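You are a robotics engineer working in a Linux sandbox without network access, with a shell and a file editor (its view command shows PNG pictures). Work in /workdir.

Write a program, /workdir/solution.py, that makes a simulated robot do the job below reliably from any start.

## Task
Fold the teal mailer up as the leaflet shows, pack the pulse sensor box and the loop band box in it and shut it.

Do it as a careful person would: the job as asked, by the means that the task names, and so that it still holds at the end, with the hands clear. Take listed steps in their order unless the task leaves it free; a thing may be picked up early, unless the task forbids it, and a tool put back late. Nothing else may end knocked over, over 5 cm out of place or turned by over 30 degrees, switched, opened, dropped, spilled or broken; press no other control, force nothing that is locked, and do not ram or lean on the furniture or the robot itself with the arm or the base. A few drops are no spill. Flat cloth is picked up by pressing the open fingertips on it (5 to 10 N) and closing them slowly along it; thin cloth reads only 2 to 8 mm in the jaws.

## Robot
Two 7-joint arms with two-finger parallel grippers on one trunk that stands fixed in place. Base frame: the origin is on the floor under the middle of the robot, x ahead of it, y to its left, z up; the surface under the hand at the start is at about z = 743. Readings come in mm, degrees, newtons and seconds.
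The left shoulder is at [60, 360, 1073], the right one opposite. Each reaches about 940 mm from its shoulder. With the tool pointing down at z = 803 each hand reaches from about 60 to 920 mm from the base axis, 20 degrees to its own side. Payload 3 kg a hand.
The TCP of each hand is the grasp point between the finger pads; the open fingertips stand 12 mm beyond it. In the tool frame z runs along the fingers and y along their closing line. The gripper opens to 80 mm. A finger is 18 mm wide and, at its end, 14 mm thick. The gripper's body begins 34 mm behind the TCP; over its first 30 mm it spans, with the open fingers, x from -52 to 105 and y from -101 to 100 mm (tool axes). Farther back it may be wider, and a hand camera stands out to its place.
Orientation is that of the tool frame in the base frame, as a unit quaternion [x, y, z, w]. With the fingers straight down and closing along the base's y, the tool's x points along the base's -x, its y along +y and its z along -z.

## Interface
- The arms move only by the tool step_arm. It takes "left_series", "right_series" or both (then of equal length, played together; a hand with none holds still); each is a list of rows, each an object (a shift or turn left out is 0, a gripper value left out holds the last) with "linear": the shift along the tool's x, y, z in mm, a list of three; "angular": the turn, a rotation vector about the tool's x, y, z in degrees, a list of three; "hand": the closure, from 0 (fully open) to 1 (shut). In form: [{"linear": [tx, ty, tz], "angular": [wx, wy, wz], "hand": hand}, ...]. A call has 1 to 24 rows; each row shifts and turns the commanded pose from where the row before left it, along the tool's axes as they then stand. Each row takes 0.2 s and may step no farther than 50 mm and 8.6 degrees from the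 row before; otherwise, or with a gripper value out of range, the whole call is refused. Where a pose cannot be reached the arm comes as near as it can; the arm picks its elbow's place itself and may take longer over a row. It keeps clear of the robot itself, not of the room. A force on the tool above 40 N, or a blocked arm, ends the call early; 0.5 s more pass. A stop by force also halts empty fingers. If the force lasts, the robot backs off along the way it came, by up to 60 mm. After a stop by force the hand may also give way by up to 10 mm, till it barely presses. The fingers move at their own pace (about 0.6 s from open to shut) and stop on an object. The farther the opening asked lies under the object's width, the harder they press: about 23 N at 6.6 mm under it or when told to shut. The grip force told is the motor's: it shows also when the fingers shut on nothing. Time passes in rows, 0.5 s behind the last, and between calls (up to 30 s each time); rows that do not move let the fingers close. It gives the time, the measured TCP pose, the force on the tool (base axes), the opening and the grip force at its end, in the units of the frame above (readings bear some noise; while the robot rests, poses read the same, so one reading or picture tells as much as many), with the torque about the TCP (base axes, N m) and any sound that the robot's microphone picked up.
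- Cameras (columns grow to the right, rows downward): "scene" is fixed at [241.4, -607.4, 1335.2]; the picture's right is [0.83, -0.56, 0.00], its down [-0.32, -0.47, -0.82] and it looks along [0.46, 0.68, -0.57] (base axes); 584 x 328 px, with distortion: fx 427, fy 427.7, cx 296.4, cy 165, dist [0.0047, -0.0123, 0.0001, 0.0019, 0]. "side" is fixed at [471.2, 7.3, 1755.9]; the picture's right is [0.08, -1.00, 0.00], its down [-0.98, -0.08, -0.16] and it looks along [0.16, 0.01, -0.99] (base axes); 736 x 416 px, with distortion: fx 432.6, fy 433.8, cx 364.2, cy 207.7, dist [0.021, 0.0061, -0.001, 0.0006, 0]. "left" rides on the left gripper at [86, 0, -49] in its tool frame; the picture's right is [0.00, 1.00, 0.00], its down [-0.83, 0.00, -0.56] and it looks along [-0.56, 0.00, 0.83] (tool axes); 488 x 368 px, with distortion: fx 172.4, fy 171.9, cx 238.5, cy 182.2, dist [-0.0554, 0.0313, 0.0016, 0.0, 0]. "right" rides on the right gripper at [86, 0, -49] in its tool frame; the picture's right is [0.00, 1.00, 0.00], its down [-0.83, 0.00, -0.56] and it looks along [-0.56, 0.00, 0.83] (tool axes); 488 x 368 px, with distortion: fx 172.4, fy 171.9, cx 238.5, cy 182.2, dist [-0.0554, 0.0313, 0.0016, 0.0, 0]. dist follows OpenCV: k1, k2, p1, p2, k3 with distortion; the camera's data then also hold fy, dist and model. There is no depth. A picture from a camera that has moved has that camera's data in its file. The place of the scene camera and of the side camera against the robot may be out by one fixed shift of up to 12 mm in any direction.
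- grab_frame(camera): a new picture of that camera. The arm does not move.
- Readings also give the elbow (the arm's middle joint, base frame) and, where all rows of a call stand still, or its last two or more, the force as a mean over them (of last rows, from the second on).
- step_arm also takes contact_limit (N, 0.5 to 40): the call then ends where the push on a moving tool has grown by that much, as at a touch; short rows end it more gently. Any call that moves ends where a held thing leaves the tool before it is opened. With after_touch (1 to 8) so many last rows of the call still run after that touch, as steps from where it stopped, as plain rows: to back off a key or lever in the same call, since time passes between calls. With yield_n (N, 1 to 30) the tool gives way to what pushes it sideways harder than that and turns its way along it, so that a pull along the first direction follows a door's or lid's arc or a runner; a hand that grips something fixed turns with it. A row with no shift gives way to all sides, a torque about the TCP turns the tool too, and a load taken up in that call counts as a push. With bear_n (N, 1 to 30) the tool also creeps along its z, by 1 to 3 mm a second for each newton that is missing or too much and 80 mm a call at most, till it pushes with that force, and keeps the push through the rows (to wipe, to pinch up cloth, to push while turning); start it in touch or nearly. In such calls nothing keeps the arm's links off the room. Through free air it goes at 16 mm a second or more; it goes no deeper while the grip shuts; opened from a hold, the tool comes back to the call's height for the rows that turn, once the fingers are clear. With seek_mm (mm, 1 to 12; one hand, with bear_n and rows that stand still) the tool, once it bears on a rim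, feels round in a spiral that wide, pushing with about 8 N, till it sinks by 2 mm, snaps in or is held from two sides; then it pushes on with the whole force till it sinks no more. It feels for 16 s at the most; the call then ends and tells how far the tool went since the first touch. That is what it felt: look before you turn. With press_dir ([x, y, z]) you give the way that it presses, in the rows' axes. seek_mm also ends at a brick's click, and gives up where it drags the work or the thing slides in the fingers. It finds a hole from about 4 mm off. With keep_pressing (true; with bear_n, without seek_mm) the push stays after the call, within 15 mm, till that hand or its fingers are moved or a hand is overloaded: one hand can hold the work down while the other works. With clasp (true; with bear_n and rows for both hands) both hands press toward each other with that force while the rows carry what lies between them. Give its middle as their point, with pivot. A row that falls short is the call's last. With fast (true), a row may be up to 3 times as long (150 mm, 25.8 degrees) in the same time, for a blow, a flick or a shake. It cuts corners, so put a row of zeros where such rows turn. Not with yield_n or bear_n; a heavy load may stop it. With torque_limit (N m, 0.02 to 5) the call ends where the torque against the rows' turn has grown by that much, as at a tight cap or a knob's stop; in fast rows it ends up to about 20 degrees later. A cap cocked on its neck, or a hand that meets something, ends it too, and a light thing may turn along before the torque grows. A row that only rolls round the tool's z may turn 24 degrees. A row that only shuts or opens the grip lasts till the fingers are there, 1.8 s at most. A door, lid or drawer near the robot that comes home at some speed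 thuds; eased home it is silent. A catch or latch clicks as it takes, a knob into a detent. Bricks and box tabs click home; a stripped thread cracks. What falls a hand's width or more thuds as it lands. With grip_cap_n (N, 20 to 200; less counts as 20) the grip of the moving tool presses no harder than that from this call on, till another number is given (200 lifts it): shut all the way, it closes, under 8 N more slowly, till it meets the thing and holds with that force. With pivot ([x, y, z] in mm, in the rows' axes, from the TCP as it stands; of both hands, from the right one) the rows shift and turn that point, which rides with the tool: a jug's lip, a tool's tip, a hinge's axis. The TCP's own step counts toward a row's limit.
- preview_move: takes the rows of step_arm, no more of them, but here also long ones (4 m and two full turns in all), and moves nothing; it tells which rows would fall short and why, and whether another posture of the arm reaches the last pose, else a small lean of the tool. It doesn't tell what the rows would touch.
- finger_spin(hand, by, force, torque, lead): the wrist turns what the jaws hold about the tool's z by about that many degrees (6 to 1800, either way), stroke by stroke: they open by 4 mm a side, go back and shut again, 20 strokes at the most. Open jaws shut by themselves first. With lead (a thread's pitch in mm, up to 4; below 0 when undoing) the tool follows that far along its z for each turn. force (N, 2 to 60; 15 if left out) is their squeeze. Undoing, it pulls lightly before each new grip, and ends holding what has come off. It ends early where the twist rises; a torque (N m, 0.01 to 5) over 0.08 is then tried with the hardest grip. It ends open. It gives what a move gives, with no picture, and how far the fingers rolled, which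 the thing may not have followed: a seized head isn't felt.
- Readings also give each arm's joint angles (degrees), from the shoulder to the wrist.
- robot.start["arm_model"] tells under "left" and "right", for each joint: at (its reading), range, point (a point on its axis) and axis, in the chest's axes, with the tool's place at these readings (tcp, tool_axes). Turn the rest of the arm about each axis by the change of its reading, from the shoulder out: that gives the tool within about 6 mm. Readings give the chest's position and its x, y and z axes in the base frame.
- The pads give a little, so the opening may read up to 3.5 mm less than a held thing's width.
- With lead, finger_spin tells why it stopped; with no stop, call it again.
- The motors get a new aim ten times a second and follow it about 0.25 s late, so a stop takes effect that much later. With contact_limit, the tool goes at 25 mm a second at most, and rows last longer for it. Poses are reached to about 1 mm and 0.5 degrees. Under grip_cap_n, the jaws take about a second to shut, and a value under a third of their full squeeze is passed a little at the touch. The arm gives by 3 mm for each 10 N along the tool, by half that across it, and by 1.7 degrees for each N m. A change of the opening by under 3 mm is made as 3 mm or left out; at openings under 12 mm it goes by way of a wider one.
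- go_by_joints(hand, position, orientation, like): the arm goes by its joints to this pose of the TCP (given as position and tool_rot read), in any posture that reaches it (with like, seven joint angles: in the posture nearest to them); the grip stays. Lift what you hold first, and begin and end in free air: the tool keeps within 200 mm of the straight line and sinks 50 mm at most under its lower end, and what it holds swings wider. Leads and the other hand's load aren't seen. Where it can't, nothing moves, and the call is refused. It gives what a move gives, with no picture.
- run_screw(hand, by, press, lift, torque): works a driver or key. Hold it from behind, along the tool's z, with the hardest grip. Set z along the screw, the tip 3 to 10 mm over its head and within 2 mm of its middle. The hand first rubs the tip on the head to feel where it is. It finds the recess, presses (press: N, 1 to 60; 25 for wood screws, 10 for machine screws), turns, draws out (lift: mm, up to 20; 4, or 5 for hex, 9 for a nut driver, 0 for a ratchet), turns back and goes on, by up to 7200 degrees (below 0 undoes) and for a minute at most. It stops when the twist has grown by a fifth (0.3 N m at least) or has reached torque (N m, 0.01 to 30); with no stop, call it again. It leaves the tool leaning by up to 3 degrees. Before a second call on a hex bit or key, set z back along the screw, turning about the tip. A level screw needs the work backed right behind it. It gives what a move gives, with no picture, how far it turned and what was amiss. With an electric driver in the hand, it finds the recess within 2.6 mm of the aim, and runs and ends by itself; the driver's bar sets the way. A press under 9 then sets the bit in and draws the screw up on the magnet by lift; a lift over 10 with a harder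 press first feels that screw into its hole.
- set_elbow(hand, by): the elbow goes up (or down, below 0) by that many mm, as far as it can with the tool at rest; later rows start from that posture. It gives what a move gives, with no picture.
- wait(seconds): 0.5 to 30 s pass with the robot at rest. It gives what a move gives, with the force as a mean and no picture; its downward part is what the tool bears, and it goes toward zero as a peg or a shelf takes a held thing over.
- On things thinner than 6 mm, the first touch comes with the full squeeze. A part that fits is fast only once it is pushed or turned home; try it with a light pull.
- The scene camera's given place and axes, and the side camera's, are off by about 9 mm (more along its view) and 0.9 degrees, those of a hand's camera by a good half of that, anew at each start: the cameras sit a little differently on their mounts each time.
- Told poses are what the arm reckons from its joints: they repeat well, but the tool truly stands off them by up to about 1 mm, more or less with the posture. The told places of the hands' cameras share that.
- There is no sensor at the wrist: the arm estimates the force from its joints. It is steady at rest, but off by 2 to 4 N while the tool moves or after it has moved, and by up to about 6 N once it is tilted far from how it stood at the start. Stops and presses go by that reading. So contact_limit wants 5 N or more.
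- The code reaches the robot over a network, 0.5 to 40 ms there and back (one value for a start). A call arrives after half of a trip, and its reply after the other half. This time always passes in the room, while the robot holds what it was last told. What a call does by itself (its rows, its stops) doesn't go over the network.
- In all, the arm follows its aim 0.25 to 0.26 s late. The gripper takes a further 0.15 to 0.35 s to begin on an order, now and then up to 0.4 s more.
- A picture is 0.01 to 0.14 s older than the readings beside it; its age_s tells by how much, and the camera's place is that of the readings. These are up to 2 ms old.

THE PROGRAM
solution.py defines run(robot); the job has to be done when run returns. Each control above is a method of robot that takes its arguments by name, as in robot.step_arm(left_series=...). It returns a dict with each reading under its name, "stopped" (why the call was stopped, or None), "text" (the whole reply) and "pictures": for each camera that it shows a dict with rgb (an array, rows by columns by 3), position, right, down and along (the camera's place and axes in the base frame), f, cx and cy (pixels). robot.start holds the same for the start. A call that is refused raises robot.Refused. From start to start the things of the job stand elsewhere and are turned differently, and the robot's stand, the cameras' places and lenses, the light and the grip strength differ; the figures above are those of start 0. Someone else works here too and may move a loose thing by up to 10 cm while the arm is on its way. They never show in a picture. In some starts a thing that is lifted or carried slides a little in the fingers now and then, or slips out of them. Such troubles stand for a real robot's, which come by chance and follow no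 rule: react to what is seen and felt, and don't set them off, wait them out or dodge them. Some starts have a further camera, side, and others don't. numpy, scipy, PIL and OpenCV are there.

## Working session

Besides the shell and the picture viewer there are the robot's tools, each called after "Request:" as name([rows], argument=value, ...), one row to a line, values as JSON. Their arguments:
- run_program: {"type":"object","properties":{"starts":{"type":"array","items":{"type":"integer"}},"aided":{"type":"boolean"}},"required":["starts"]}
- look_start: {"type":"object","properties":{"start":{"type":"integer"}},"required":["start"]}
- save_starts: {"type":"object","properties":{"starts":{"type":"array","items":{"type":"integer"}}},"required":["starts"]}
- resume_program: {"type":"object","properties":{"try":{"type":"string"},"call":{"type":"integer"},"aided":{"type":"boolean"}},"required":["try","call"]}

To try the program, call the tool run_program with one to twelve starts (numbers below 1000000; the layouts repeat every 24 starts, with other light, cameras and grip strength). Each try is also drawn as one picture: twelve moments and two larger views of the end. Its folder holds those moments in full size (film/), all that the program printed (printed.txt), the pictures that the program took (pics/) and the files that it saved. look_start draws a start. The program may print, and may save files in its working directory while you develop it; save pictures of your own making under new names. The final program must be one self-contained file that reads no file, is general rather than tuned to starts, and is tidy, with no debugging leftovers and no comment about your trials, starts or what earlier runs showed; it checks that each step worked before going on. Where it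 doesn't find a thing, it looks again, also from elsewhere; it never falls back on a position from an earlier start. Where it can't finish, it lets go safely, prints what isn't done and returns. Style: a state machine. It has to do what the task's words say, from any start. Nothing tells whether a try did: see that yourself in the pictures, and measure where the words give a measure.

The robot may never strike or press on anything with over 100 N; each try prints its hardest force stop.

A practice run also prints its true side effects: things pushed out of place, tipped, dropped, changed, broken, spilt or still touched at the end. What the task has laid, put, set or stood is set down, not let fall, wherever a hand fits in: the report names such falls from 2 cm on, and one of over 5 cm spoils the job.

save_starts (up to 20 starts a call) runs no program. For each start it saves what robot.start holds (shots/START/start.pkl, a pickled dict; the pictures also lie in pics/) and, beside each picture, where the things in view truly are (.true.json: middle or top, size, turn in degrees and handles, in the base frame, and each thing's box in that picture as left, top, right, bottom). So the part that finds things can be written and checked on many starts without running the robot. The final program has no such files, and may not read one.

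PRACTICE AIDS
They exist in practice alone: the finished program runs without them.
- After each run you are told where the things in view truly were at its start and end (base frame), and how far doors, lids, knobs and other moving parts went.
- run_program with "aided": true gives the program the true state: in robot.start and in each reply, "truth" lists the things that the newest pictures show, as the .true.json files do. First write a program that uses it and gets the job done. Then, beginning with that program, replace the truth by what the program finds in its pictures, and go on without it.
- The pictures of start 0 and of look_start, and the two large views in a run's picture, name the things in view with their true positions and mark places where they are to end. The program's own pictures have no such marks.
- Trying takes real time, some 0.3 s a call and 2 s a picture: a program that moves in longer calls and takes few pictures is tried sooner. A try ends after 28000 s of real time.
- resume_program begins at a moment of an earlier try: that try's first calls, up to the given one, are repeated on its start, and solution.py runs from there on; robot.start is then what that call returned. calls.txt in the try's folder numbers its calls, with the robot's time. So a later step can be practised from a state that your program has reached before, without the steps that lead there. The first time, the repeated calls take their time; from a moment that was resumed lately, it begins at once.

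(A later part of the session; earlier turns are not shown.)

Request:
run_program(starts=[141,165,145,164,189,150], aided=true)

```text
start 141: the program ran to its end; ended at 846 s after 363 calls; force stops 0; side effects: none; picture: runs/077_start141/film.png
truly, at the start (base frame, mm): teal mailer middle [649.0, 62.0, 741.0], turned -28.0 degrees; pulse sensor box middle [794.0, 453.0, 748.0], turned 66.0 degrees; teal mailer inside top [651.0, 65.0, 742.0], turned -28.0 degrees; loop band box middle [638.0, -261.0, 748.0], turned -108.0 degrees; teal mailer left lid wing middle [634.0, 266.0, 741.0], turned to 0.0 degrees (shut 90.0, open 0.0); teal mailer left back ear middle [583.0, 194.0, 741.0], turned to 0.0 degrees (shut 90.0, open 0.0); teal mailer left inner wall middle [476.0, 154.0, 741.0], turned to -0.0 degrees (shut 90.0, open 0.0); teal mailer front wall middle [608.0, -15.0, 741.0], turned to 0.0 degrees (shut 90.0, open 0.0); teal mailer left wall top middle [505.0, 138.0, 741.0], turned to -0.0 degrees (shut 90.0, open 0.0); teal mailer right front ear middle [714.0, -70.0, 741.0], turned to -0.0 degrees (shut 90.0, open 0.0); teal mailer left outer wall middle [535.0, 122.0, 741.0], turned to -0.0 degrees (shut 90.0, open 0.0); teal mailer left front ear middle [503.0, 42.0, 741.0], turned to -0.0 degrees (shut 90.0, open 0.0); teal mailer lid middle [730.0, 214.0, 741.0], turned to -0.0 degrees (shut 90.0, open 0.0); teal mailer back wall middle [690.0, 139.0, 741.0], turned to -0.0 degrees (shut 90.0, open 0.0); teal mailer tuck flap middle [769.0, 286.0, 741.0], turned to -0.0 degrees (shut 90.0, open 0.0); teal mailer right outer wall middle [763.0, 1.0, 741.0], turned to -0.0 degrees (shut 90.0, open 0.0)
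truly, at the end (base frame, mm): teal mailer middle [596.0, -14.0, 741.0], turned -87.0 degrees; pulse sensor box middle [599.0, 20.0, 751.0], turned 3.0 degrees; teal mailer inside top [600.0, -14.0, 742.0], turned -87.0 degrees; loop band box middle [603.0, -49.0, 751.0], turned -177.0 degrees; teal mailer left wall top middle [591.0, 81.0, 802.0], turned to 87.8 degrees (shut 90.0, open 0.0); teal mailer left front ear middle [559.0, 79.0, 770.0], turned to 89.5 degrees (shut 90.0, open 0.0); teal mailer right front ear middle [570.0, -111.0, 770.0], turned to 89.5 degrees (shut 90.0, open 0.0); teal mailer right wall top middle [602.0, -109.0, 802.0], turned to 87.1 degrees (shut 90.0, open 0.0); teal mailer left outer wall middle [591.0, 84.0, 771.0], turned to 89.5 degrees (shut 90.0, open 0.0); teal mailer left inner wall middle [591.0, 77.0, 772.0], turned to 91.6 degrees (shut 90.0, open 0.0); teal mailer right outer wall middle [602.0, -113.0, 771.0], turned to 89.6 degrees (shut 90.0, open 0.0); teal mailer left lid wing middle [593.0, 68.0, 777.0], turned to 102.2 degrees (shut 90.0, open 0.0); teal mailer right inner wall middle [602.0, -106.0, 772.0], turned to 92.2 degrees (shut 90.0, open 0.0); teal mailer right lid wing middle [602.0, -96.0, 777.0], turned to 103.3 degrees (shut 90.0, open 0.0); teal mailer left back ear middle [622.0, 82.0, 769.0], turned to 89.5 degrees (shut 90.0, open 0.0); teal mailer right back ear middle [633.0, -108.0, 769.0], turned to 89.5 degrees (shut 90.0, open 0.0)
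truly, parts that move: teal mailer left lid wing turns from 90 (shut) to 0 (open) degrees: 0 at the start, 0 to 170.2 on the way, 102.2 at the end; teal mailer left back ear turns from 90 (shut) to 0 (open) degrees: 0 at the start, -47.9 to 143.5 on the way, 89.5 at the end; teal mailer left inner wall turns from 90 (shut) to 0 (open) degrees: -0 at the start, -0 to 106.4 on the way, 91.6 at the end; teal mailer front wall turns from 90 (shut) to 0 (open) degrees: 0 at the start, -3.2 to 151.2 on the way, 89.3 at the end; teal mailer left wall top turns from 90 (shut) to 0 (open) degrees: -0 at the start, -0.2 to 96.6 on the way, 87.8 at the end; teal mailer right front ear turns from 90 (shut) to 0 (open) degrees: -0 at the start, -40.1 to 141.3 on the way, 89.5 at the end; teal mailer left outer wall turns from 90 (shut) to 0 (open) degrees: -0 at the start, -2.1 to 90.4 on the way, 89.5 at the end; teal mailer left front ear turns from 90 (shut) to 0 (open) degrees: -0 at the start, -40.1 to 144.6 on the way, 89.5 at the end

start 165: the program ran to its end; ended at 849 s after 397 calls; force stops 1, the hardest at 40 N; side effects: none; picture: runs/077_start165/film.png
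truly, at the start (base frame, mm): teal mailer middle [649.0, 62.0, 736.0], turned -28.0 degrees; pulse sensor box middle [794.0, 453.0, 743.0], turned 66.0 degrees; teal mailer inside top [651.0, 65.0, 737.0], turned -28.0 degrees; loop band box middle [638.0, -260.0, 743.0], turned -108.0 degrees; teal mailer right front ear middle [714.0, -70.0, 736.0], turned to -0.0 degrees (shut 90.0, open 0.0); teal mailer left lid wing middle [634.0, 266.0, 736.0], turned to 0.0 degrees (shut 90.0, open 0.0); teal mailer left back ear middle [583.0, 194.0, 736.0], turned to 0.0 degrees (shut 90.0, open 0.0); teal mailer front wall middle [608.0, -15.0, 736.0], turned to 0.0 degrees (shut 90.0, open 0.0); teal mailer right outer wall middle [763.0, 1.0, 736.0], turned to -0.0 degrees (shut 90.0, open 0.0); teal mailer left wall top middle [505.0, 138.0, 736.0], turned to -0.0 degrees (shut 90.0, open 0.0); teal mailer left inner wall middle [476.0, 154.0, 736.0], turned to -0.0 degrees (shut 90.0, open 0.0); teal mailer right wall top middle [793.0, -15.0, 736.0], turned to 0.0 degrees (shut 90.0, open 0.0); teal mailer left outer wall middle [535.0, 123.0, 736.0], turned to -0.0 degrees (shut 90.0, open 0.0); teal mailer right inner wall middle [822.0, -30.0, 736.0], turned to 0.0 degrees (shut 90.0, open 0.0); teal mailer lid middle [730.0, 214.0, 736.0], turned to -0.0 degrees (shut 90.0, open 0.0); teal mailer back wall middle [690.0, 139.0, 736.0], turned to -0.0 degrees (shut 90.0, open 0.0)
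truly, at the end (base frame, mm): teal mailer middle [594.0, -15.0, 736.0], turned -88.0 degrees; pulse sensor box middle [794.0, 453.0, 743.0], turned 66.0 degrees; teal mailer inside top [598.0, -15.0, 737.0], turned -88.0 degrees; loop band box middle [629.0, -394.0, 743.0], turned -109.0 degrees; teal mailer left inner wall middle [590.0, 118.0, 816.0], turned to 3.6 degrees (shut 90.0, open 0.0); teal mailer left wall top middle [589.0, 125.0, 783.0], turned to 52.2 degrees (shut 90.0, open 0.0); teal mailer left lid wing middle [650.0, 96.0, 852.0], turned to 0.0 degrees (shut 90.0, open 0.0); teal mailer right lid wing middle [657.0, -123.0, 852.0], turned to 0.0 degrees (shut 90.0, open 0.0); teal mailer right wall top middle [597.0, -110.0, 797.0], turned to 88.3 degrees (shut 90.0, open 0.0); teal mailer left outer wall middle [590.0, 104.0, 758.0], turned to 46.0 degrees (shut 90.0, open 0.0); teal mailer right front ear middle [565.0, -111.0, 766.0], turned to 89.5 degrees (shut 90.0, open 0.0); teal mailer left front ear middle [559.0, 80.0, 766.0], turned to 85.7 degrees (shut 90.0, open 0.0); teal mailer right outer wall middle [597.0, -114.0, 767.0], turned to 89.5 degrees (shut 90.0, open 0.0); teal mailer right inner wall middle [597.0, -107.0, 767.0], turned to 91.0 degrees (shut 90.0, open 0.0); teal mailer left back ear middle [623.0, 83.0, 766.0], turned to 84.7 degrees (shut 90.0, open 0.0); teal mailer right back ear middle [629.0, -109.0, 766.0], turned to 89.5 degrees (shut 90.0, open 0.0)
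truly, parts that move: teal mailer right front ear turns from 90 (shut) to 0 (open) degrees: -0 at the start, -42.8 to 144.3 on the way, 89.5 at the end; teal mailer left lid wing turns from 90 (shut) to 0 (open) degrees: 0 at the start, 0 to 0 on the way, 0 at the end; teal mailer left back ear turns from 90 (shut) to 0 (open) degrees: 0 at the start, -42.2 to 141.6 on the way, 84.7 at the end; teal mailer front wall turns from 90 (shut) to 0 (open) degrees: 0 at the start, -3.2 to 151.9 on the way, 88.6 at the end; teal mailer right outer wall turns from 90 (shut) to 0 (open) degrees: -0 at the start, -2.1 to 90.4 on the way, 89.5 at the end; teal mailer left wall top turns from 90 (shut) to 0 (open) degrees: -0 at the start, -0.2 to 91.2 on the way, 52.2 at the end; teal mailer left inner wall turns from 90 (shut) to 0 (open) degrees: -0 at the start, -0 to 13.9 on the way, 3.6 at the end; teal mailer right wall top turns from 90 (shut) to 0 (open) degrees: 0 at the start, -0.2 to 89.9 on the way, 88.3 at the end

start 145: the program ran to its end; ended at 885 s after 379 calls; force stops 1, the hardest at 40 N; side effects: none; picture: runs/077_start145/film.png
truly, at the start (base frame, mm): teal mailer middle [687.0, -41.0, 736.0], turned 126.0 degrees; pulse sensor box middle [689.0, 348.0, 744.0], turned 80.0 degrees; teal mailer inside top [684.0, -43.0, 738.0], turned 126.0 degrees; loop band box middle [747.0, -370.0, 743.0], turned 163.0 degrees; teal mailer left lid wing middle [611.0, -231.0, 736.0], turned to 0.0 degrees (shut 90.0, open 0.0); teal mailer right inner wall middle [571.0, 118.0, 736.0], turned to 0.0 degrees (shut 90.0, open 0.0); teal mailer right wall top middle [591.0, 91.0, 736.0], turned to 0.0 degrees (shut 90.0, open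 0.0); teal mailer right outer wall middle [611.0, 63.0, 736.0], turned to -0.0 degrees (shut 90.0, open 0.0); teal mailer tuck flap middle [481.0, -191.0, 736.0], turned to -0.0 degrees (shut 90.0, open 0.0); teal mailer right front ear middle [685.0, 107.0, 736.0], turned to -0.0 degrees (shut 90.0, open 0.0); teal mailer left back ear middle [688.0, -188.0, 736.0], turned to 0.0 degrees (shut 90.0, open 0.0); teal mailer right back ear middle [547.0, 6.0, 736.0], turned to 0.0 degrees (shut 90.0, open 0.0); teal mailer lid middle [547.0, -142.0, 736.0], turned to -0.0 degrees (shut 90.0, open 0.0); teal mailer back wall middle [616.0, -92.0, 736.0], turned to -0.0 degrees (shut 90.0, open 0.0); teal mailer left inner wall middle [802.0, -199.0, 736.0], turned to 0.0 degrees (shut 90.0, open 0.0); teal mailer left wall top middle [783.0, -172.0, 736.0], turned to 0.0 degrees (shut 90.0, open 0.0)
truly, at the end (base frame, mm): teal mailer middle [613.0, -75.0, 736.0], turned -92.0 degrees; pulse sensor box middle [619.0, -40.0, 747.0], turned -2.0 degrees; teal mailer inside top [617.0, -75.0, 738.0], turned -92.0 degrees; loop band box middle [617.0, -110.0, 746.0], turned 178.0 degrees; teal mailer right wall top middle [609.0, -170.0, 797.0], turned to 86.9 degrees (shut 90.0, open 0.0); teal mailer right front ear middle [578.0, -169.0, 766.0], turned to 89.5 degrees (shut 90.0, open 0.0); teal mailer left wall top middle [616.0, 20.0, 797.0], turned to 87.4 degrees (shut 90.0, open 0.0); teal mailer left front ear middle [584.0, 21.0, 766.0], turned to 89.5 degrees (shut 90.0, open 0.0); teal mailer right outer wall middle [609.0, -174.0, 767.0], turned to 89.6 degrees (shut 90.0, open 0.0); teal mailer left outer wall middle [616.0, 23.0, 767.0], turned to 89.6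 degrees (shut 90.0, open 0.0); teal mailer right inner wall middle [610.0, -167.0, 767.0], turned to 92.4 degrees (shut 90.0, open 0.0); teal mailer right lid wing middle [611.0, -157.0, 773.0], turned to 103.3 degrees (shut 90.0, open 0.0); teal mailer left inner wall middle [616.0, 16.0, 767.0], turned to 91.9 degrees (shut 90.0, open 0.0); teal mailer left lid wing middle [616.0, 7.0, 773.0], turned to 101.4 degrees (shut 90.0, open 0.0); teal mailer right back ear middle [640.0, -171.0, 765.0], turned to 89.5 degrees (shut 90.0, open 0.0); teal mailer left back ear middle [647.0, 19.0, 765.0], turned to 89.5 degrees (shut 90.0, open 0.0)
truly, parts that move: teal mailer left lid wing turns from 90 (shut) to 0 (open) degrees: 0 at the start, 0 to 169.7 on the way, 101.4 at the end; teal mailer right inner wall turns from 90 (shut) to 0 (open) degrees: 0 at the start, 0 to 112.3 on the way, 92.4 at the end; teal mailer right wall top turns from 90 (shut) to 0 (open) degrees: 0 at the start, -0.1 to 89.1 on the way, 86.9 at the end; teal mailer right outer wall turns from 90 (shut) to 0 (open) degrees: -0 at the start, -2.1 to 90.4 on the way, 89.6 at the end; teal mailer tuck flap turns from 90 (shut) to 0 (open) degrees: -0 at the start, -0 to 107.7 on the way, 88.3 at the end; teal mailer right front ear turns from 90 (shut) to 0 (open) degrees: -0 at the start, -30.3 to 142.2 on the way, 89.5 at the end; teal mailer left back ear turns from 90 (shut) to 0 (open) degrees: 0 at the start, -43.1 to 134.2 on the way, 89.5 at the end; teal mailer right back ear turns from 90 (shut) to 0 (open) degrees: 0 at the start, -43.1 to 138.9 on the way, 89.5 at the end

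start 164: the program ran to its end; ended at 926 s after 399 calls; force stops 0; side effects: none; picture: runs/077_start164/film.png
truly, at the start (base frame, mm): teal mailer middle [670.0, -267.0, 732.0], turned 49.0 degrees; pulse sensor box middle [869.0, 203.0, 739.0], turned -118.0 degrees; teal mailer inside top [667.0, -264.0, 733.0], turned 49.0 degrees; loop band box middle [705.0, -504.0, 739.0], turned 58.0 degrees; teal mailer left inner wall middle [540.0, -414.0, 732.0], turned to 0.0 degrees (shut 90.0, open 0.0); teal mailer left wall top middle [562.0, -389.0, 732.0], turned to 0.0 degrees (shut 90.0, open 0.0); teal mailer left outer wall middle [584.0, -363.0, 732.0], turned to -0.0 degrees (shut 90.0, open 0.0); teal mailer left back ear middle [526.0, -300.0, 732.0], turned to 0.0 degrees (shut 90.0, open 0.0); teal mailer right lid wing middle [612.0, -70.0, 732.0], turned to 0.0 degrees (shut 90.0, open 0.0); teal mailer left front ear middle [654.0, -413.0, 732.0], turned to -0.0 degrees (shut 90.0, open 0.0); teal mailer right back ear middle [685.0, -120.0, 732.0], turned to 0.0 degrees (shut 90.0, open 0.0); teal mailer left lid wing middle [467.0, -234.0, 732.0], turned to 0.0 degrees (shut 90.0, open 0.0); teal mailer right inner wall middle [800.0, -120.0, 732.0], turned to 0.0 degrees (shut 90.0, open 0.0); teal mailer right wall top middle [777.0, -145.0, 732.0], turned to 0.0 degrees (shut 90.0, open 0.0); teal mailer back wall middle [604.0, -209.0, 732.0], turned to -0.0 degrees (shut 90.0, open 0.0); teal mailer front wall middle [735.0, -324.0, 732.0], turned to 0.0 degrees (shut 90.0, open 0.0)
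truly, at the end (base frame, mm): teal mailer middle [578.0, -78.0, 732.0], turned -94.0 degrees; pulse sensor box middle [586.0, -44.0, 742.0], turned 176.0 degrees; teal mailer inside top [582.0, -78.0, 733.0], turned -94.0 degrees; loop band box middle [581.0, -112.0, 742.0], turned -4.0 degrees; teal mailer right wall top middle [571.0, -173.0, 793.0], turned to 87.8 degrees (shut 90.0, open 0.0); teal mailer right front ear middle [539.0, -170.0, 761.0], turned to 89.5 degrees (shut 90.0, open 0.0); teal mailer left wall top middle [585.0, 17.0, 793.0], turned to 88.0 degrees (shut 90.0, open 0.0); teal mailer left front ear middle [554.0, 19.0, 761.0], turned to 89.5 degrees (shut 90.0, open 0.0); teal mailer right outer wall middle [570.0, -176.0, 762.0], turned to 89.5 degrees (shut 90.0, open 0.0); teal mailer right inner wall middle [571.0, -169.0, 763.0], turned to 91.5 degrees (shut 90.0, open 0.0); teal mailer right lid wing middle [572.0, -160.0, 768.0], turned to 102.4 degrees (shut 90.0, open 0.0); teal mailer left outer wall middle [586.0, 20.0, 762.0], turned to 89.5 degrees (shut 90.0, open 0.0); teal mailer left inner wall middle [585.0, 13.0, 763.0], turned to 91.3 degrees (shut 90.0, open 0.0); teal mailer left lid wing middle [585.0, 4.0, 768.0], turned to 101.5 degrees (shut 90.0, open 0.0); teal mailer right back ear middle [602.0, -175.0, 760.0], turned to 89.5 degrees (shut 90.0, open 0.0); teal mailer left back ear middle [616.0, 14.0, 760.0], turned to 89.5 degrees (shut 90.0, open 0.0)
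truly, parts that move: teal mailer left inner wall turns from 90 (shut) to 0 (open) degrees: 0 at the start, 0 to 106.4 on the way, 91.3 at the end; teal mailer left wall top turns from 90 (shut) to 0 (open) degrees: 0 at the start, -0.2 to 97.9 on the way, 88 at the end; teal mailer left outer wall turns from 90 (shut) to 0 (open) degrees: -0 at the start, -2.4 to 90.4 on the way, 89.5 at the end; teal mailer left back ear turns from 90 (shut) to 0 (open) degrees: 0 at the start, -42 to 143.1 on the way, 89.5 at the end; teal mailer right lid wing turns from 90 (shut) to 0 (open) degrees: 0 at the start, 0 to 171.4 on the way, 102.4 at the end; teal mailer left front ear turns from 90 (shut) to 0 (open) degrees: -0 at the start, -39.8 to 141.7 on the way, 89.5 at the end; teal mailer right back ear turns from 90 (shut) to 0 (open) degrees: 0 at the start, -42 to 144.6 on the way, 89.5 at the end; teal mailer left lid wing turns from 90 (shut) to 0 (open) degrees: 0 at the start, 0 to 169.4 on the way, 101.5 at the end

start 189: the program ran to its end; ended at 853 s after 355 calls; force stops 0; side effects: none; picture: runs/077_start189/film.png
truly, at the start (base frame, mm): teal mailer middle [649.0, 62.0, 733.0], turned -28.0 degrees; pulse sensor box middle [794.0, 453.0, 740.0], turned 66.0 degrees; teal mailer inside top [651.0, 65.0, 734.0], turned -28.0 degrees; loop band box middle [638.0, -261.0, 740.0], turned -108.0 degrees; teal mailer right front ear middle [714.0, -70.0, 733.0], turned to -0.0 degrees (shut 90.0, open 0.0); teal mailer front wall middle [608.0, -15.0, 733.0], turned to 0.0 degrees (shut 90.0, open 0.0); teal mailer right outer wall middle [763.0, 1.0, 733.0], turned to -0.0 degrees (shut 90.0, open 0.0); teal mailer right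 wall top middle [793.0, -15.0, 733.0], turned to 0.0 degrees (shut 90.0, open 0.0); teal mailer right inner wall middle [822.0, -31.0, 733.0], turned to 0.0 degrees (shut 90.0, open 0.0); teal mailer left front ear middle [503.0, 42.0, 733.0], turned to -0.0 degrees (shut 90.0, open 0.0); teal mailer right back ear middle [795.0, 81.0, 733.0], turned to 0.0 degrees (shut 90.0, open 0.0); teal mailer back wall middle [690.0, 139.0, 733.0], turned to -0.0 degrees (shut 90.0, open 0.0); teal mailer left outer wall middle [535.0, 122.0, 733.0], turned to -0.0 degrees (shut 90.0, open 0.0)
truly, at the end (base frame, mm): teal mailer middle [593.0, -14.0, 733.0], turned -90.0 degrees; pulse sensor box middle [599.0, 21.0, 743.0], turned 0.0 degrees; teal mailer inside top [597.0, -14.0, 734.0], turned -90.0 degrees; loop band box middle [598.0, -49.0, 743.0], turned -179.0 degrees; teal mailer right wall top middle [593.0, -109.0, 794.0], turned to 86.9 degrees (shut 90.0, open 0.0); teal mailer left wall top middle [592.0, 81.0, 794.0], turned to 87.4 degrees (shut 90.0, open 0.0); teal mailer right front ear middle [562.0, -109.0, 762.0], turned to 89.5 degrees (shut 90.0, open 0.0); teal mailer left front ear middle [560.0, 81.0, 762.0], turned to 89.5 degrees (shut 90.0, open 0.0); teal mailer right outer wall middle [593.0, -112.0, 764.0], turned to 89.6 degrees (shut 90.0, open 0.0); teal mailer left outer wall middle [592.0, 85.0, 764.0], turned to 89.5 degrees (shut 90.0, open 0.0); teal mailer right inner wall middle [593.0, -105.0, 764.0], turned to 92.4 degrees (shut 90.0, open 0.0); teal mailer left inner wall middle [592.0, 78.0, 764.0], turned to 92.0 degrees (shut 90.0, open 0.0); teal mailer right lid wing middle [594.0, -96.0, 770.0], turned to 103.0 degrees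 (shut 90.0, open 0.0); teal mailer left lid wing middle [593.0, 69.0, 770.0], turned to 101.8 degrees (shut 90.0, open 0.0); teal mailer right back ear middle [624.0, -109.0, 762.0], turned to 89.5 degrees (shut 90.0, open 0.0); teal mailer left back ear middle [623.0, 81.0, 762.0], turned to 89.5 degrees (shut 90.0, open 0.0)
truly, parts that move: teal mailer right front ear turns from 90 (shut) to 0 (open) degrees: -0 at the start, -41.9 to 142.5 on the way, 89.5 at the end; teal mailer front wall turns from 90 (shut) to 0 (open) degrees: 0 at the start, -3.1 to 151.6 on the way, 89.3 at the end; teal mailer right outer wall turns from 90 (shut) to 0 (open) degrees: -0 at the start, -2.1 to 90.4 on the way, 89.6 at the end; teal mailer right wall top turns from 90 (shut) to 0 (open) degrees: 0 at the start, -0.1 to 89.1 on the way, 86.9 at the end; teal mailer right inner wall turns from 90 (shut) to 0 (open) degrees: 0 at the start, 0 to 111.3 on the way, 92.4 at the end; teal mailer left front ear turns from 90 (shut) to 0 (open) degrees: -0 at the start, -41.9 to 143.2 on the way, 89.5 at the end; teal mailer right back ear turns from 90 (shut) to 0 (open) degrees: 0 at the start, -39.6 to 140.6 on the way, 89.5 at the end; teal mailer back wall turns from 90 (shut) to 0 (open) degrees: -0 at the start, -0.5 to 150.8 on the way, 90.8 at the end

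start 150: the program ran to its end; ended at 884 s after 380 calls; force stops 0; side effects: none; picture: runs/077_start150/film.png
truly, at the start (base frame, mm): teal mailer middle [609.0, -23.0, 744.0], turned -121.0 degrees; pulse sensor box middle [713.0, 236.0, 752.0], turned -155.0 degrees; teal mailer inside top [612.0, -25.0, 746.0], turned -121.0 degrees; loop band box middle [668.0, -309.0, 751.0], turned 39.0 degrees; teal mailer right inner wall middle [507.0, -191.0, 744.0], turned to 0.0 degrees (shut 90.0, open 0.0); teal mailer right wall top middle [524.0, -162.0, 744.0], turned to 0.0 degrees (shut 90.0, open 0.0); teal mailer right outer wall middle [542.0, -133.0, 744.0], turned to -0.0 degrees (shut 90.0, open 0.0); teal mailer right back ear middle [619.0, -170.0, 744.0], turned to 0.0 degrees (shut 90.0, open 0.0); teal mailer right front ear middle [473.0, -81.0, 744.0], turned to -0.0 degrees (shut 90.0, open 0.0); teal mailer right lid wing middle [700.0, -206.0, 744.0], turned to 0.0 degrees (shut 90.0, open 0.0); teal mailer back wall middle [683.0, -68.0, 744.0], turned to -0.0 degrees (shut 90.0, open 0.0); teal mailer front wall middle [534.0, 22.0, 744.0], turned to 0.0 degrees (shut 90.0, open 0.0); teal mailer lid middle [756.0, -113.0, 744.0], turned to -0.0 degrees (shut 90.0, open 0.0)
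truly, at the end (base frame, mm): teal mailer middle [535.0, -66.0, 744.0], turned -95.0 degrees; pulse sensor box middle [543.0, -31.0, 755.0], turned 176.0 degrees; teal mailer inside top [539.0, -67.0, 746.0], turned -95.0 degrees; loop band box middle [536.0, -102.0, 754.0], turned -5.0 degrees; teal mailer right wall top middle [527.0, -161.0, 805.0], turned to 89.6 degrees (shut 90.0, open 0.0); teal mailer right front ear middle [496.0, -159.0, 774.0], turned to 89.5 degrees (shut 90.0, open 0.0); teal mailer left wall top middle [543.0, 28.0, 805.0], turned to 89.2 degrees (shut 90.0, open 0.0); teal mailer right outer wall middle [527.0, -165.0, 775.0], turned to 89.5 degrees (shut 90.0, open 0.0); teal mailer left front ear middle [512.0, 31.0, 774.0], turned to 89.5 degrees (shut 90.0, open 0.0); teal mailer right inner wall middle [528.0, -158.0, 775.0], turned to 89.8 degrees (shut 90.0, open 0.0); teal mailer right lid wing middle [529.0, -148.0, 781.0], turned to 103.2 degrees (shut 90.0, open 0.0); teal mailer left outer wall middle [544.0, 32.0, 775.0], turned to 89.5 degrees (shut 90.0, open 0.0); teal mailer left inner wall middle [543.0, 25.0, 775.0], turned to 90.1 degrees (shut 90.0, open 0.0); teal mailer right back ear middle [558.0, -164.0, 773.0], turned to 89.5 degrees (shut 90.0, open 0.0); teal mailer left lid wing middle [543.0, 16.0, 781.0], turned to 100.8 degrees (shut 90.0, open 0.0); teal mailer left back ear middle [574.0, 26.0, 773.0], turned to 89.5 degrees (shut 90.0, open 0.0)
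truly, parts that move: teal mailer right inner wall turns from 90 (shut) to 0 (open) degrees: 0 at the start, 0 to 111.6 on the way, 89.8 at the end; teal mailer right wall top turns from 90 (shut) to 0 (open) degrees: 0 at the start, -0.1 to 90.9 on the way, 89.6 at the end; teal mailer right outer wall turns from 90 (shut) to 0 (open) degrees: -0 at the start, -2.1 to 90.4 on the way, 89.5 at the end; teal mailer right back ear turns from 90 (shut) to 0 (open) degrees: 0 at the start, -47.6 to 139.3 on the way, 89.5 at the end; teal mailer right front ear turns from 90 (shut) to 0 (open) degrees: -0 at the start, -27.8 to 141.3 on the way, 89.5 at the end; teal mailer right lid wing turns from 90 (shut) to 0 (open) degrees: 0 at the start, 0 to 172 on the way, 103.2 at the end; teal mailer back wall turns from 90 (shut) to 0 (open) degrees: -0 at the start, -1.2 to 152.9 on the way, 90.9 at the end; teal mailer front wall turns from 90 (shut) to 0 (open) degrees: 0 at the start, -3.9 to 148.3 on the way, 89.3 at the end
```

```bash
cd /workdir && dev/sumlog; grep -h -B3 "tilted" runs/077*/log.txt | grep -v "~" | cut -c1-100; grep -c rocked runs/077*/log.txt | tr '\n' ' '
```

```text
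# 077_start141 clear_spacex2 arrangex4 | agree>=0.52 err [0.5 0.4] max [1.4 1.4 0.7]
   The mailer is folded, packed and shut.
# 077_start145 clear_spacex2 arrangex6 | agree>=0.68 err [ 0.4 -0.2] max [2.2 2.5 0.5]
     ! 99 stopped in row 8 (left hand): the force on the tool passed its limit at 40 N (the readings are from after the stop); the commanded pose is now the measured one
   The mailer is folded, packed and shut.
# 077_start150 clear_spacex3 arrangex3 shut_lidx3 | agree>=0.6 err [ 0.4 -0.5] max [1.5 1.6 0.6]
   The mailer is folded, packed and shut.
# 077_start164 clear_spacex2 arrangex6 packx4 | agree>=0.67 err [0.5 0.8] max [1.4 1.6 0.7]
   The mailer is folded, packed and shut.
# 077_start165 clear_spacex2 arrangex4 roll_sidesx6 | agree>=0.6 err [-0.5 -1.4] max [1.6 2.1 0.4]
   238 =TROUBLE rgrip 9.4/19N | moved -0,4,0 y-0 t0 | F88 B87 lf88 lb88 lo78 lt91 li10 rf90 rb90 ro90 rt82 ri99
     in roll_sides:self.latch(hand) > latch:move(8, (91.5, depth, 7)) [  7.  36.  18. 118.  71.  28. -42.] [ 42.  39. -16. 115.  21.  29.   8.]
   Trouble with rolling the sides in: a move ended early: stopped in row 9 (right hand): the force on the tool passed its limit at 40 N (the readings are from after the stop
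   Not done: rolling the sides in; packing the boxes; folding the lid's wings; shutting the lid
# 077_start189 clear_spacex2 arrangex4 | agree>=0.56 err [-0.  -0.3] max [1.2 2.5 0.5]
   The mailer is folded, packed and shut.
70 see 0.81 at [581.6 -15.1 738.9] -90.0 err 0.1 -0.4 y0.0  :
70 == raise_back t=101 | 
73 tilted llag 0.2,0.9,2.3 | moved 1,-3,15 y-0 t10 | F-3
--
90 see 0.82 at [602.1 -69.6 734.9] -96.9 err 0.6 0.2 y0.1  :
90 == raise_back t=139 | 
93 tilted llag 0.3,0.6,1.3 | moved -0,-3,22 y1 t15 | F-3
--
73 see 0.82 at [537.5 -68.7 743.3] -92.0 err -0.3 -0.5 y-0.0  :
73 == raise_back t=106 | 
76 tilted llag 0.4,0.3,0.8 | moved 0,-3,24 y0 t15 | F-4
--
88 see 0.83 at [572.4 -71.  729.4] -93.3 err 0.0 0.4 y0.7  :
88 == raise_back t=145 | 
91 tilted llag 0.3,0.1,1.7 | moved -1,-4,22 y-1 t14 | F-3
--
65 see 0.80 at [576.6 -18.7 734. ] -91.0 err 0.7 -1.3 y-0.0  :
65 == raise_back t=98 | moved -1,1,0 y0 t0 | 
68 tilted llag -0.3,-0.7,1.2 | moved -1,-2,17 y0 t13 | F-3
--
67 see 0.80 at [578.4 -14.  731. ] -90.9 err 0.0 -0.6 y0.1  :
67 == raise_back t=102 | 
70 tilted llag 0.1,0.6,1.0 | moved 0,-2,20 y-0 t14 | F-3
runs/077_start141/log.txt:0 runs/077_start145/log.txt:0 runs/077_start150/log.txt:0 runs/077_start164/log.txt:0 runs/077_start165/log.txt:0 runs/077_start189/log.txt:0 
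```

```bash
cd /workdir; sed -n '/== roll_sides/,$p' runs/077_start165/log.txt | cut -c1-170 | head -42; echo; sed -n '/== shut_lid/,$p' runs/077_start150/log.txt | cut -c1-170; grep "see 0.5" runs/077*/log.txt | cut -c1-200
```

```text
227 == roll_sides t=555 | moved 1,2,0 y-0 t0 | F89 B86 lf86 lb84 lo18 lt19 li4 rf85 rb83 ro18 rt19 ri4
230 =upright rlag -0.6,-1.3,-0.3 | F88 B85 lf88 lb86 lo70 lt32 li9 rf88 rb86 ro71 rt32 ri9
231 level | lf90 lb90 lo90 lt80 li13 rf90 rb90 ro90 rt80 ri13
  ! 233 stopped in row 22 (right hand): the held thing left the tool; the commanded pose is now the measured one
236 pinch rgrip 9.2/44N | moved -0,3,0 y-0 t0 | lb88 lo79 lt91 li10 rt72 ri108
  ! 238 heard: click, click | stopped in row 9 (right hand): the force on the tool passed its limit at 40 N (the readings are from after the stop); the commanded pose is 
238 =TROUBLE rgrip 9.4/19N | moved -0,4,0 y-0 t0 | F88 B87 lf88 lb88 lo78 lt91 li10 rf90 rb90 ro90 rt82 ri99
  in roll_sides:self.latch(hand) > latch:move(8, (91.5, depth, 7)) [  7.  36.  18. 118.  71.  28. -42.] [ 42.  39. -16. 115.  21.  29.   8.]
Trouble with rolling the sides in: a move ended early: stopped in row 9 (right hand): the force on the tool passed its limit at 40 N (the readings are from after the stop
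241 == roll_sides t=586 | moved 3,3,0 y-0 t0 | F88 B88 lf86? lb84? lo49 lt53 li4 rf90 rb90 ro90 rt82 ri98
247 see 0.68 at [594.9 -15.1 734. ] -86.8 err -0.9 -1.0 y0.2 lt9/53 li51/4 rf81/90 rb82/90 rt68/82 ri87/98 : lo51 lt9 li51 ro89 rt68 ri87
250 stood | 
253 pinch rgrip 9.2/44N | 
255 pressed 21.2 rlag -0.6,1.9,10.0 rgrip 9.4/18N | 
258 pinch rgrip 9.2/44N | moved 1,-1,0 y-0 t1 | lo47?
260 pressed 23.6 rlag -0.1,1.0,11.8 rgrip 9.4/18N | 
263 pinch rlag 0.9,0.4,-0.1 rgrip 9.2/44N | moved 1,-1,0 y-0 t1 | 
265 pressed 27.1 rlag -0.1,1.3,12.9 rgrip 9.4/18N | 
268 seated rlag -1.8,1.7,10.8 | rt90 ri90
272 == roll_sides t=640 | F88 B88 lf86 lb84 lo47 lt52 li4 rf90 rb90 ro90 rt89 ri91
277 see 0.68 at [594.  -15.2 734. ] -87.2 err -0.9 -1.0 y-0.2 lt-3/52 li62/4 rf81/90 rb83/90 rt66/89 : lo51 lt-3 li62 ro89 rt66 ri89
280 stood rlag 0.6,-0.7,0.8 | 
283 pinch rlag 0.7,-0.3,-0.1 rgrip 9.4/39N | 
285 pressed 18.0 rlag -0.2,1.2,9.3 rgrip 9.4/18N | moved -0,2,0 y0 t0 | 
288 pinch rgrip 9.2/44N | moved -0,0,1 y0 t1 | 
290 pressed 21.4 rlag 0.3,0.6,10.8 rgrip 9.4/18N | 
293 pinch rgrip 9.2/44N | moved 1,-0,1 y0 t1 | 
295 pressed 26.3 rlag -0.1,0.8,12.0 rgrip 9.4/18N | 
298 seated rlag -0.7,0.7,10.8 | 
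303 == roll_sides t=693 | F88 B88 lf86 lb85 lo47 lt52 li4 rf90 rb90 ro90 rt88 ri91
308 see 0.69 at [594.  -14.7 734. ] -87.4 err -1.3 -1.0 y-0.4 lt-5/52 li62/4 rf81/90 rb83/90 rt55/88 : lo51 lt-5 li62 ro90 rt55 ri95
311 stood rlag 1.5,0.6,-0.6 | moved 1,1,0 y0 t0 | 
314 pinch rgrip 9.4/39N | moved 1,1,0 y-1 t0 | 
316 pressed 19.9 rlag 0.5,1.5,9.1 rgrip 9.4/18N | moved 0,2,0 y-1 t0 | 
319 pinch rlag 1.4,0.7,-1.2 rgrip 9.2/45N | moved 1,1,0 y-1 t0 | 
321 pressed 24.8 rlag 1.0,0.8,11.0 rgrip 9.4/19N | moved 1,1,0 y-1 t0 | 
324 pinch rlag 1.3,-0.6,-0.9 rgrip 9.2/44N | moved 1,-0,0 y-1 t1 | 
326 pressed 27.1 rlag 0.5,0.7,12.1 rgrip 9.4/18N | moved 1,1,0 y-1 t0 | 
329 seated rlag -0.4,0.8,10.8 | moved 1,-0,0 y-1 t0 | 
333 == roll_sides t=743 | moved 1,-0,0 y-1 t0 | F88 B88 lf86 lb85 lo47 lt52 li4 rf90 rb90 ro90 rt88 ri91
338 see 0.69 at [593.5 -15.4 734. ] -87.9 err -0.7 -0.5 y0.1 lt-4/52 li61/4 rf81/90 rb84/90 rt45/88 : lo50 lt-4 li61 ro91 rt45 ri92
341 stood | 

347 == shut_lid t=802 | F90 B91 lf90 lb90 lo90 lt89 li90 lw101 rf90 rb90 ro90 rt90 ri90 rw103
354 bent llag 0.4,0.4,3.2 rlag -0.5,-0.9,4.0 rgrip 13.9/5N | L10 T24
  ! 355 stopped in row 5 (right hand): the held thing left the tool; the commanded pose is now the measured one
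357 == shut_lid t=828 | F90 B91 T8 lf90 lb90 lo90 lt89 li90 lw101 rf90? rb90? ro89 rt90 ri90? rw103
362 see 0.68 at [543.1 -63.9 743.3] -91.2 err -0.1 0.1 y-0.2  : T8
369 edge llag 0.6,1.5,3.2 rlag -0.9,-1.4,3.7 | L6 T38
371 corner rlag -0.8,-0.3,0.6 rgrip 46.4/2N | L4 T111
372 in rlag 0.1,-0.7,1.4 rgrip 46.2/2N | L69 T108
  ~ 373 loop band box [ 546. -100.  754.] -> [ 537. -102.  754.] hand 90 last seen 373
373 down rlag -0.0,-0.5,2.8 | moved 2,-8,-1 y-4 t0 | L92 T88
375 == shut_lid t=876 llag -0.0,0.8,0.0 rlag 0.1,-0.8,-1.3 | moved 2,-8,-1 y-4 t0 | F89 B91 L92 T88 lf90 lb90 lo90 lt89 li90 lw101 rf90? rb90? ro89 rt90 ri90? rw103
380 see 0.60 at [533.4 -65.3 743.3] -94.4 err -0.6 -1.6 y0.6 L97/91 : L97 T88
The mailer is folded, packed and shut.
runs/077_start141/log.txt:363 see 0.52 at [594.8 -15.5 738.9] -86.8 err 1.4 -1.2 y0.2 L98/91 : L98 T88
runs/077_start189/log.txt:355 see 0.56 at [590.5 -15.2 731. ] -89.9 err 1.2 -2.5 y0.1  : L94 T88
```

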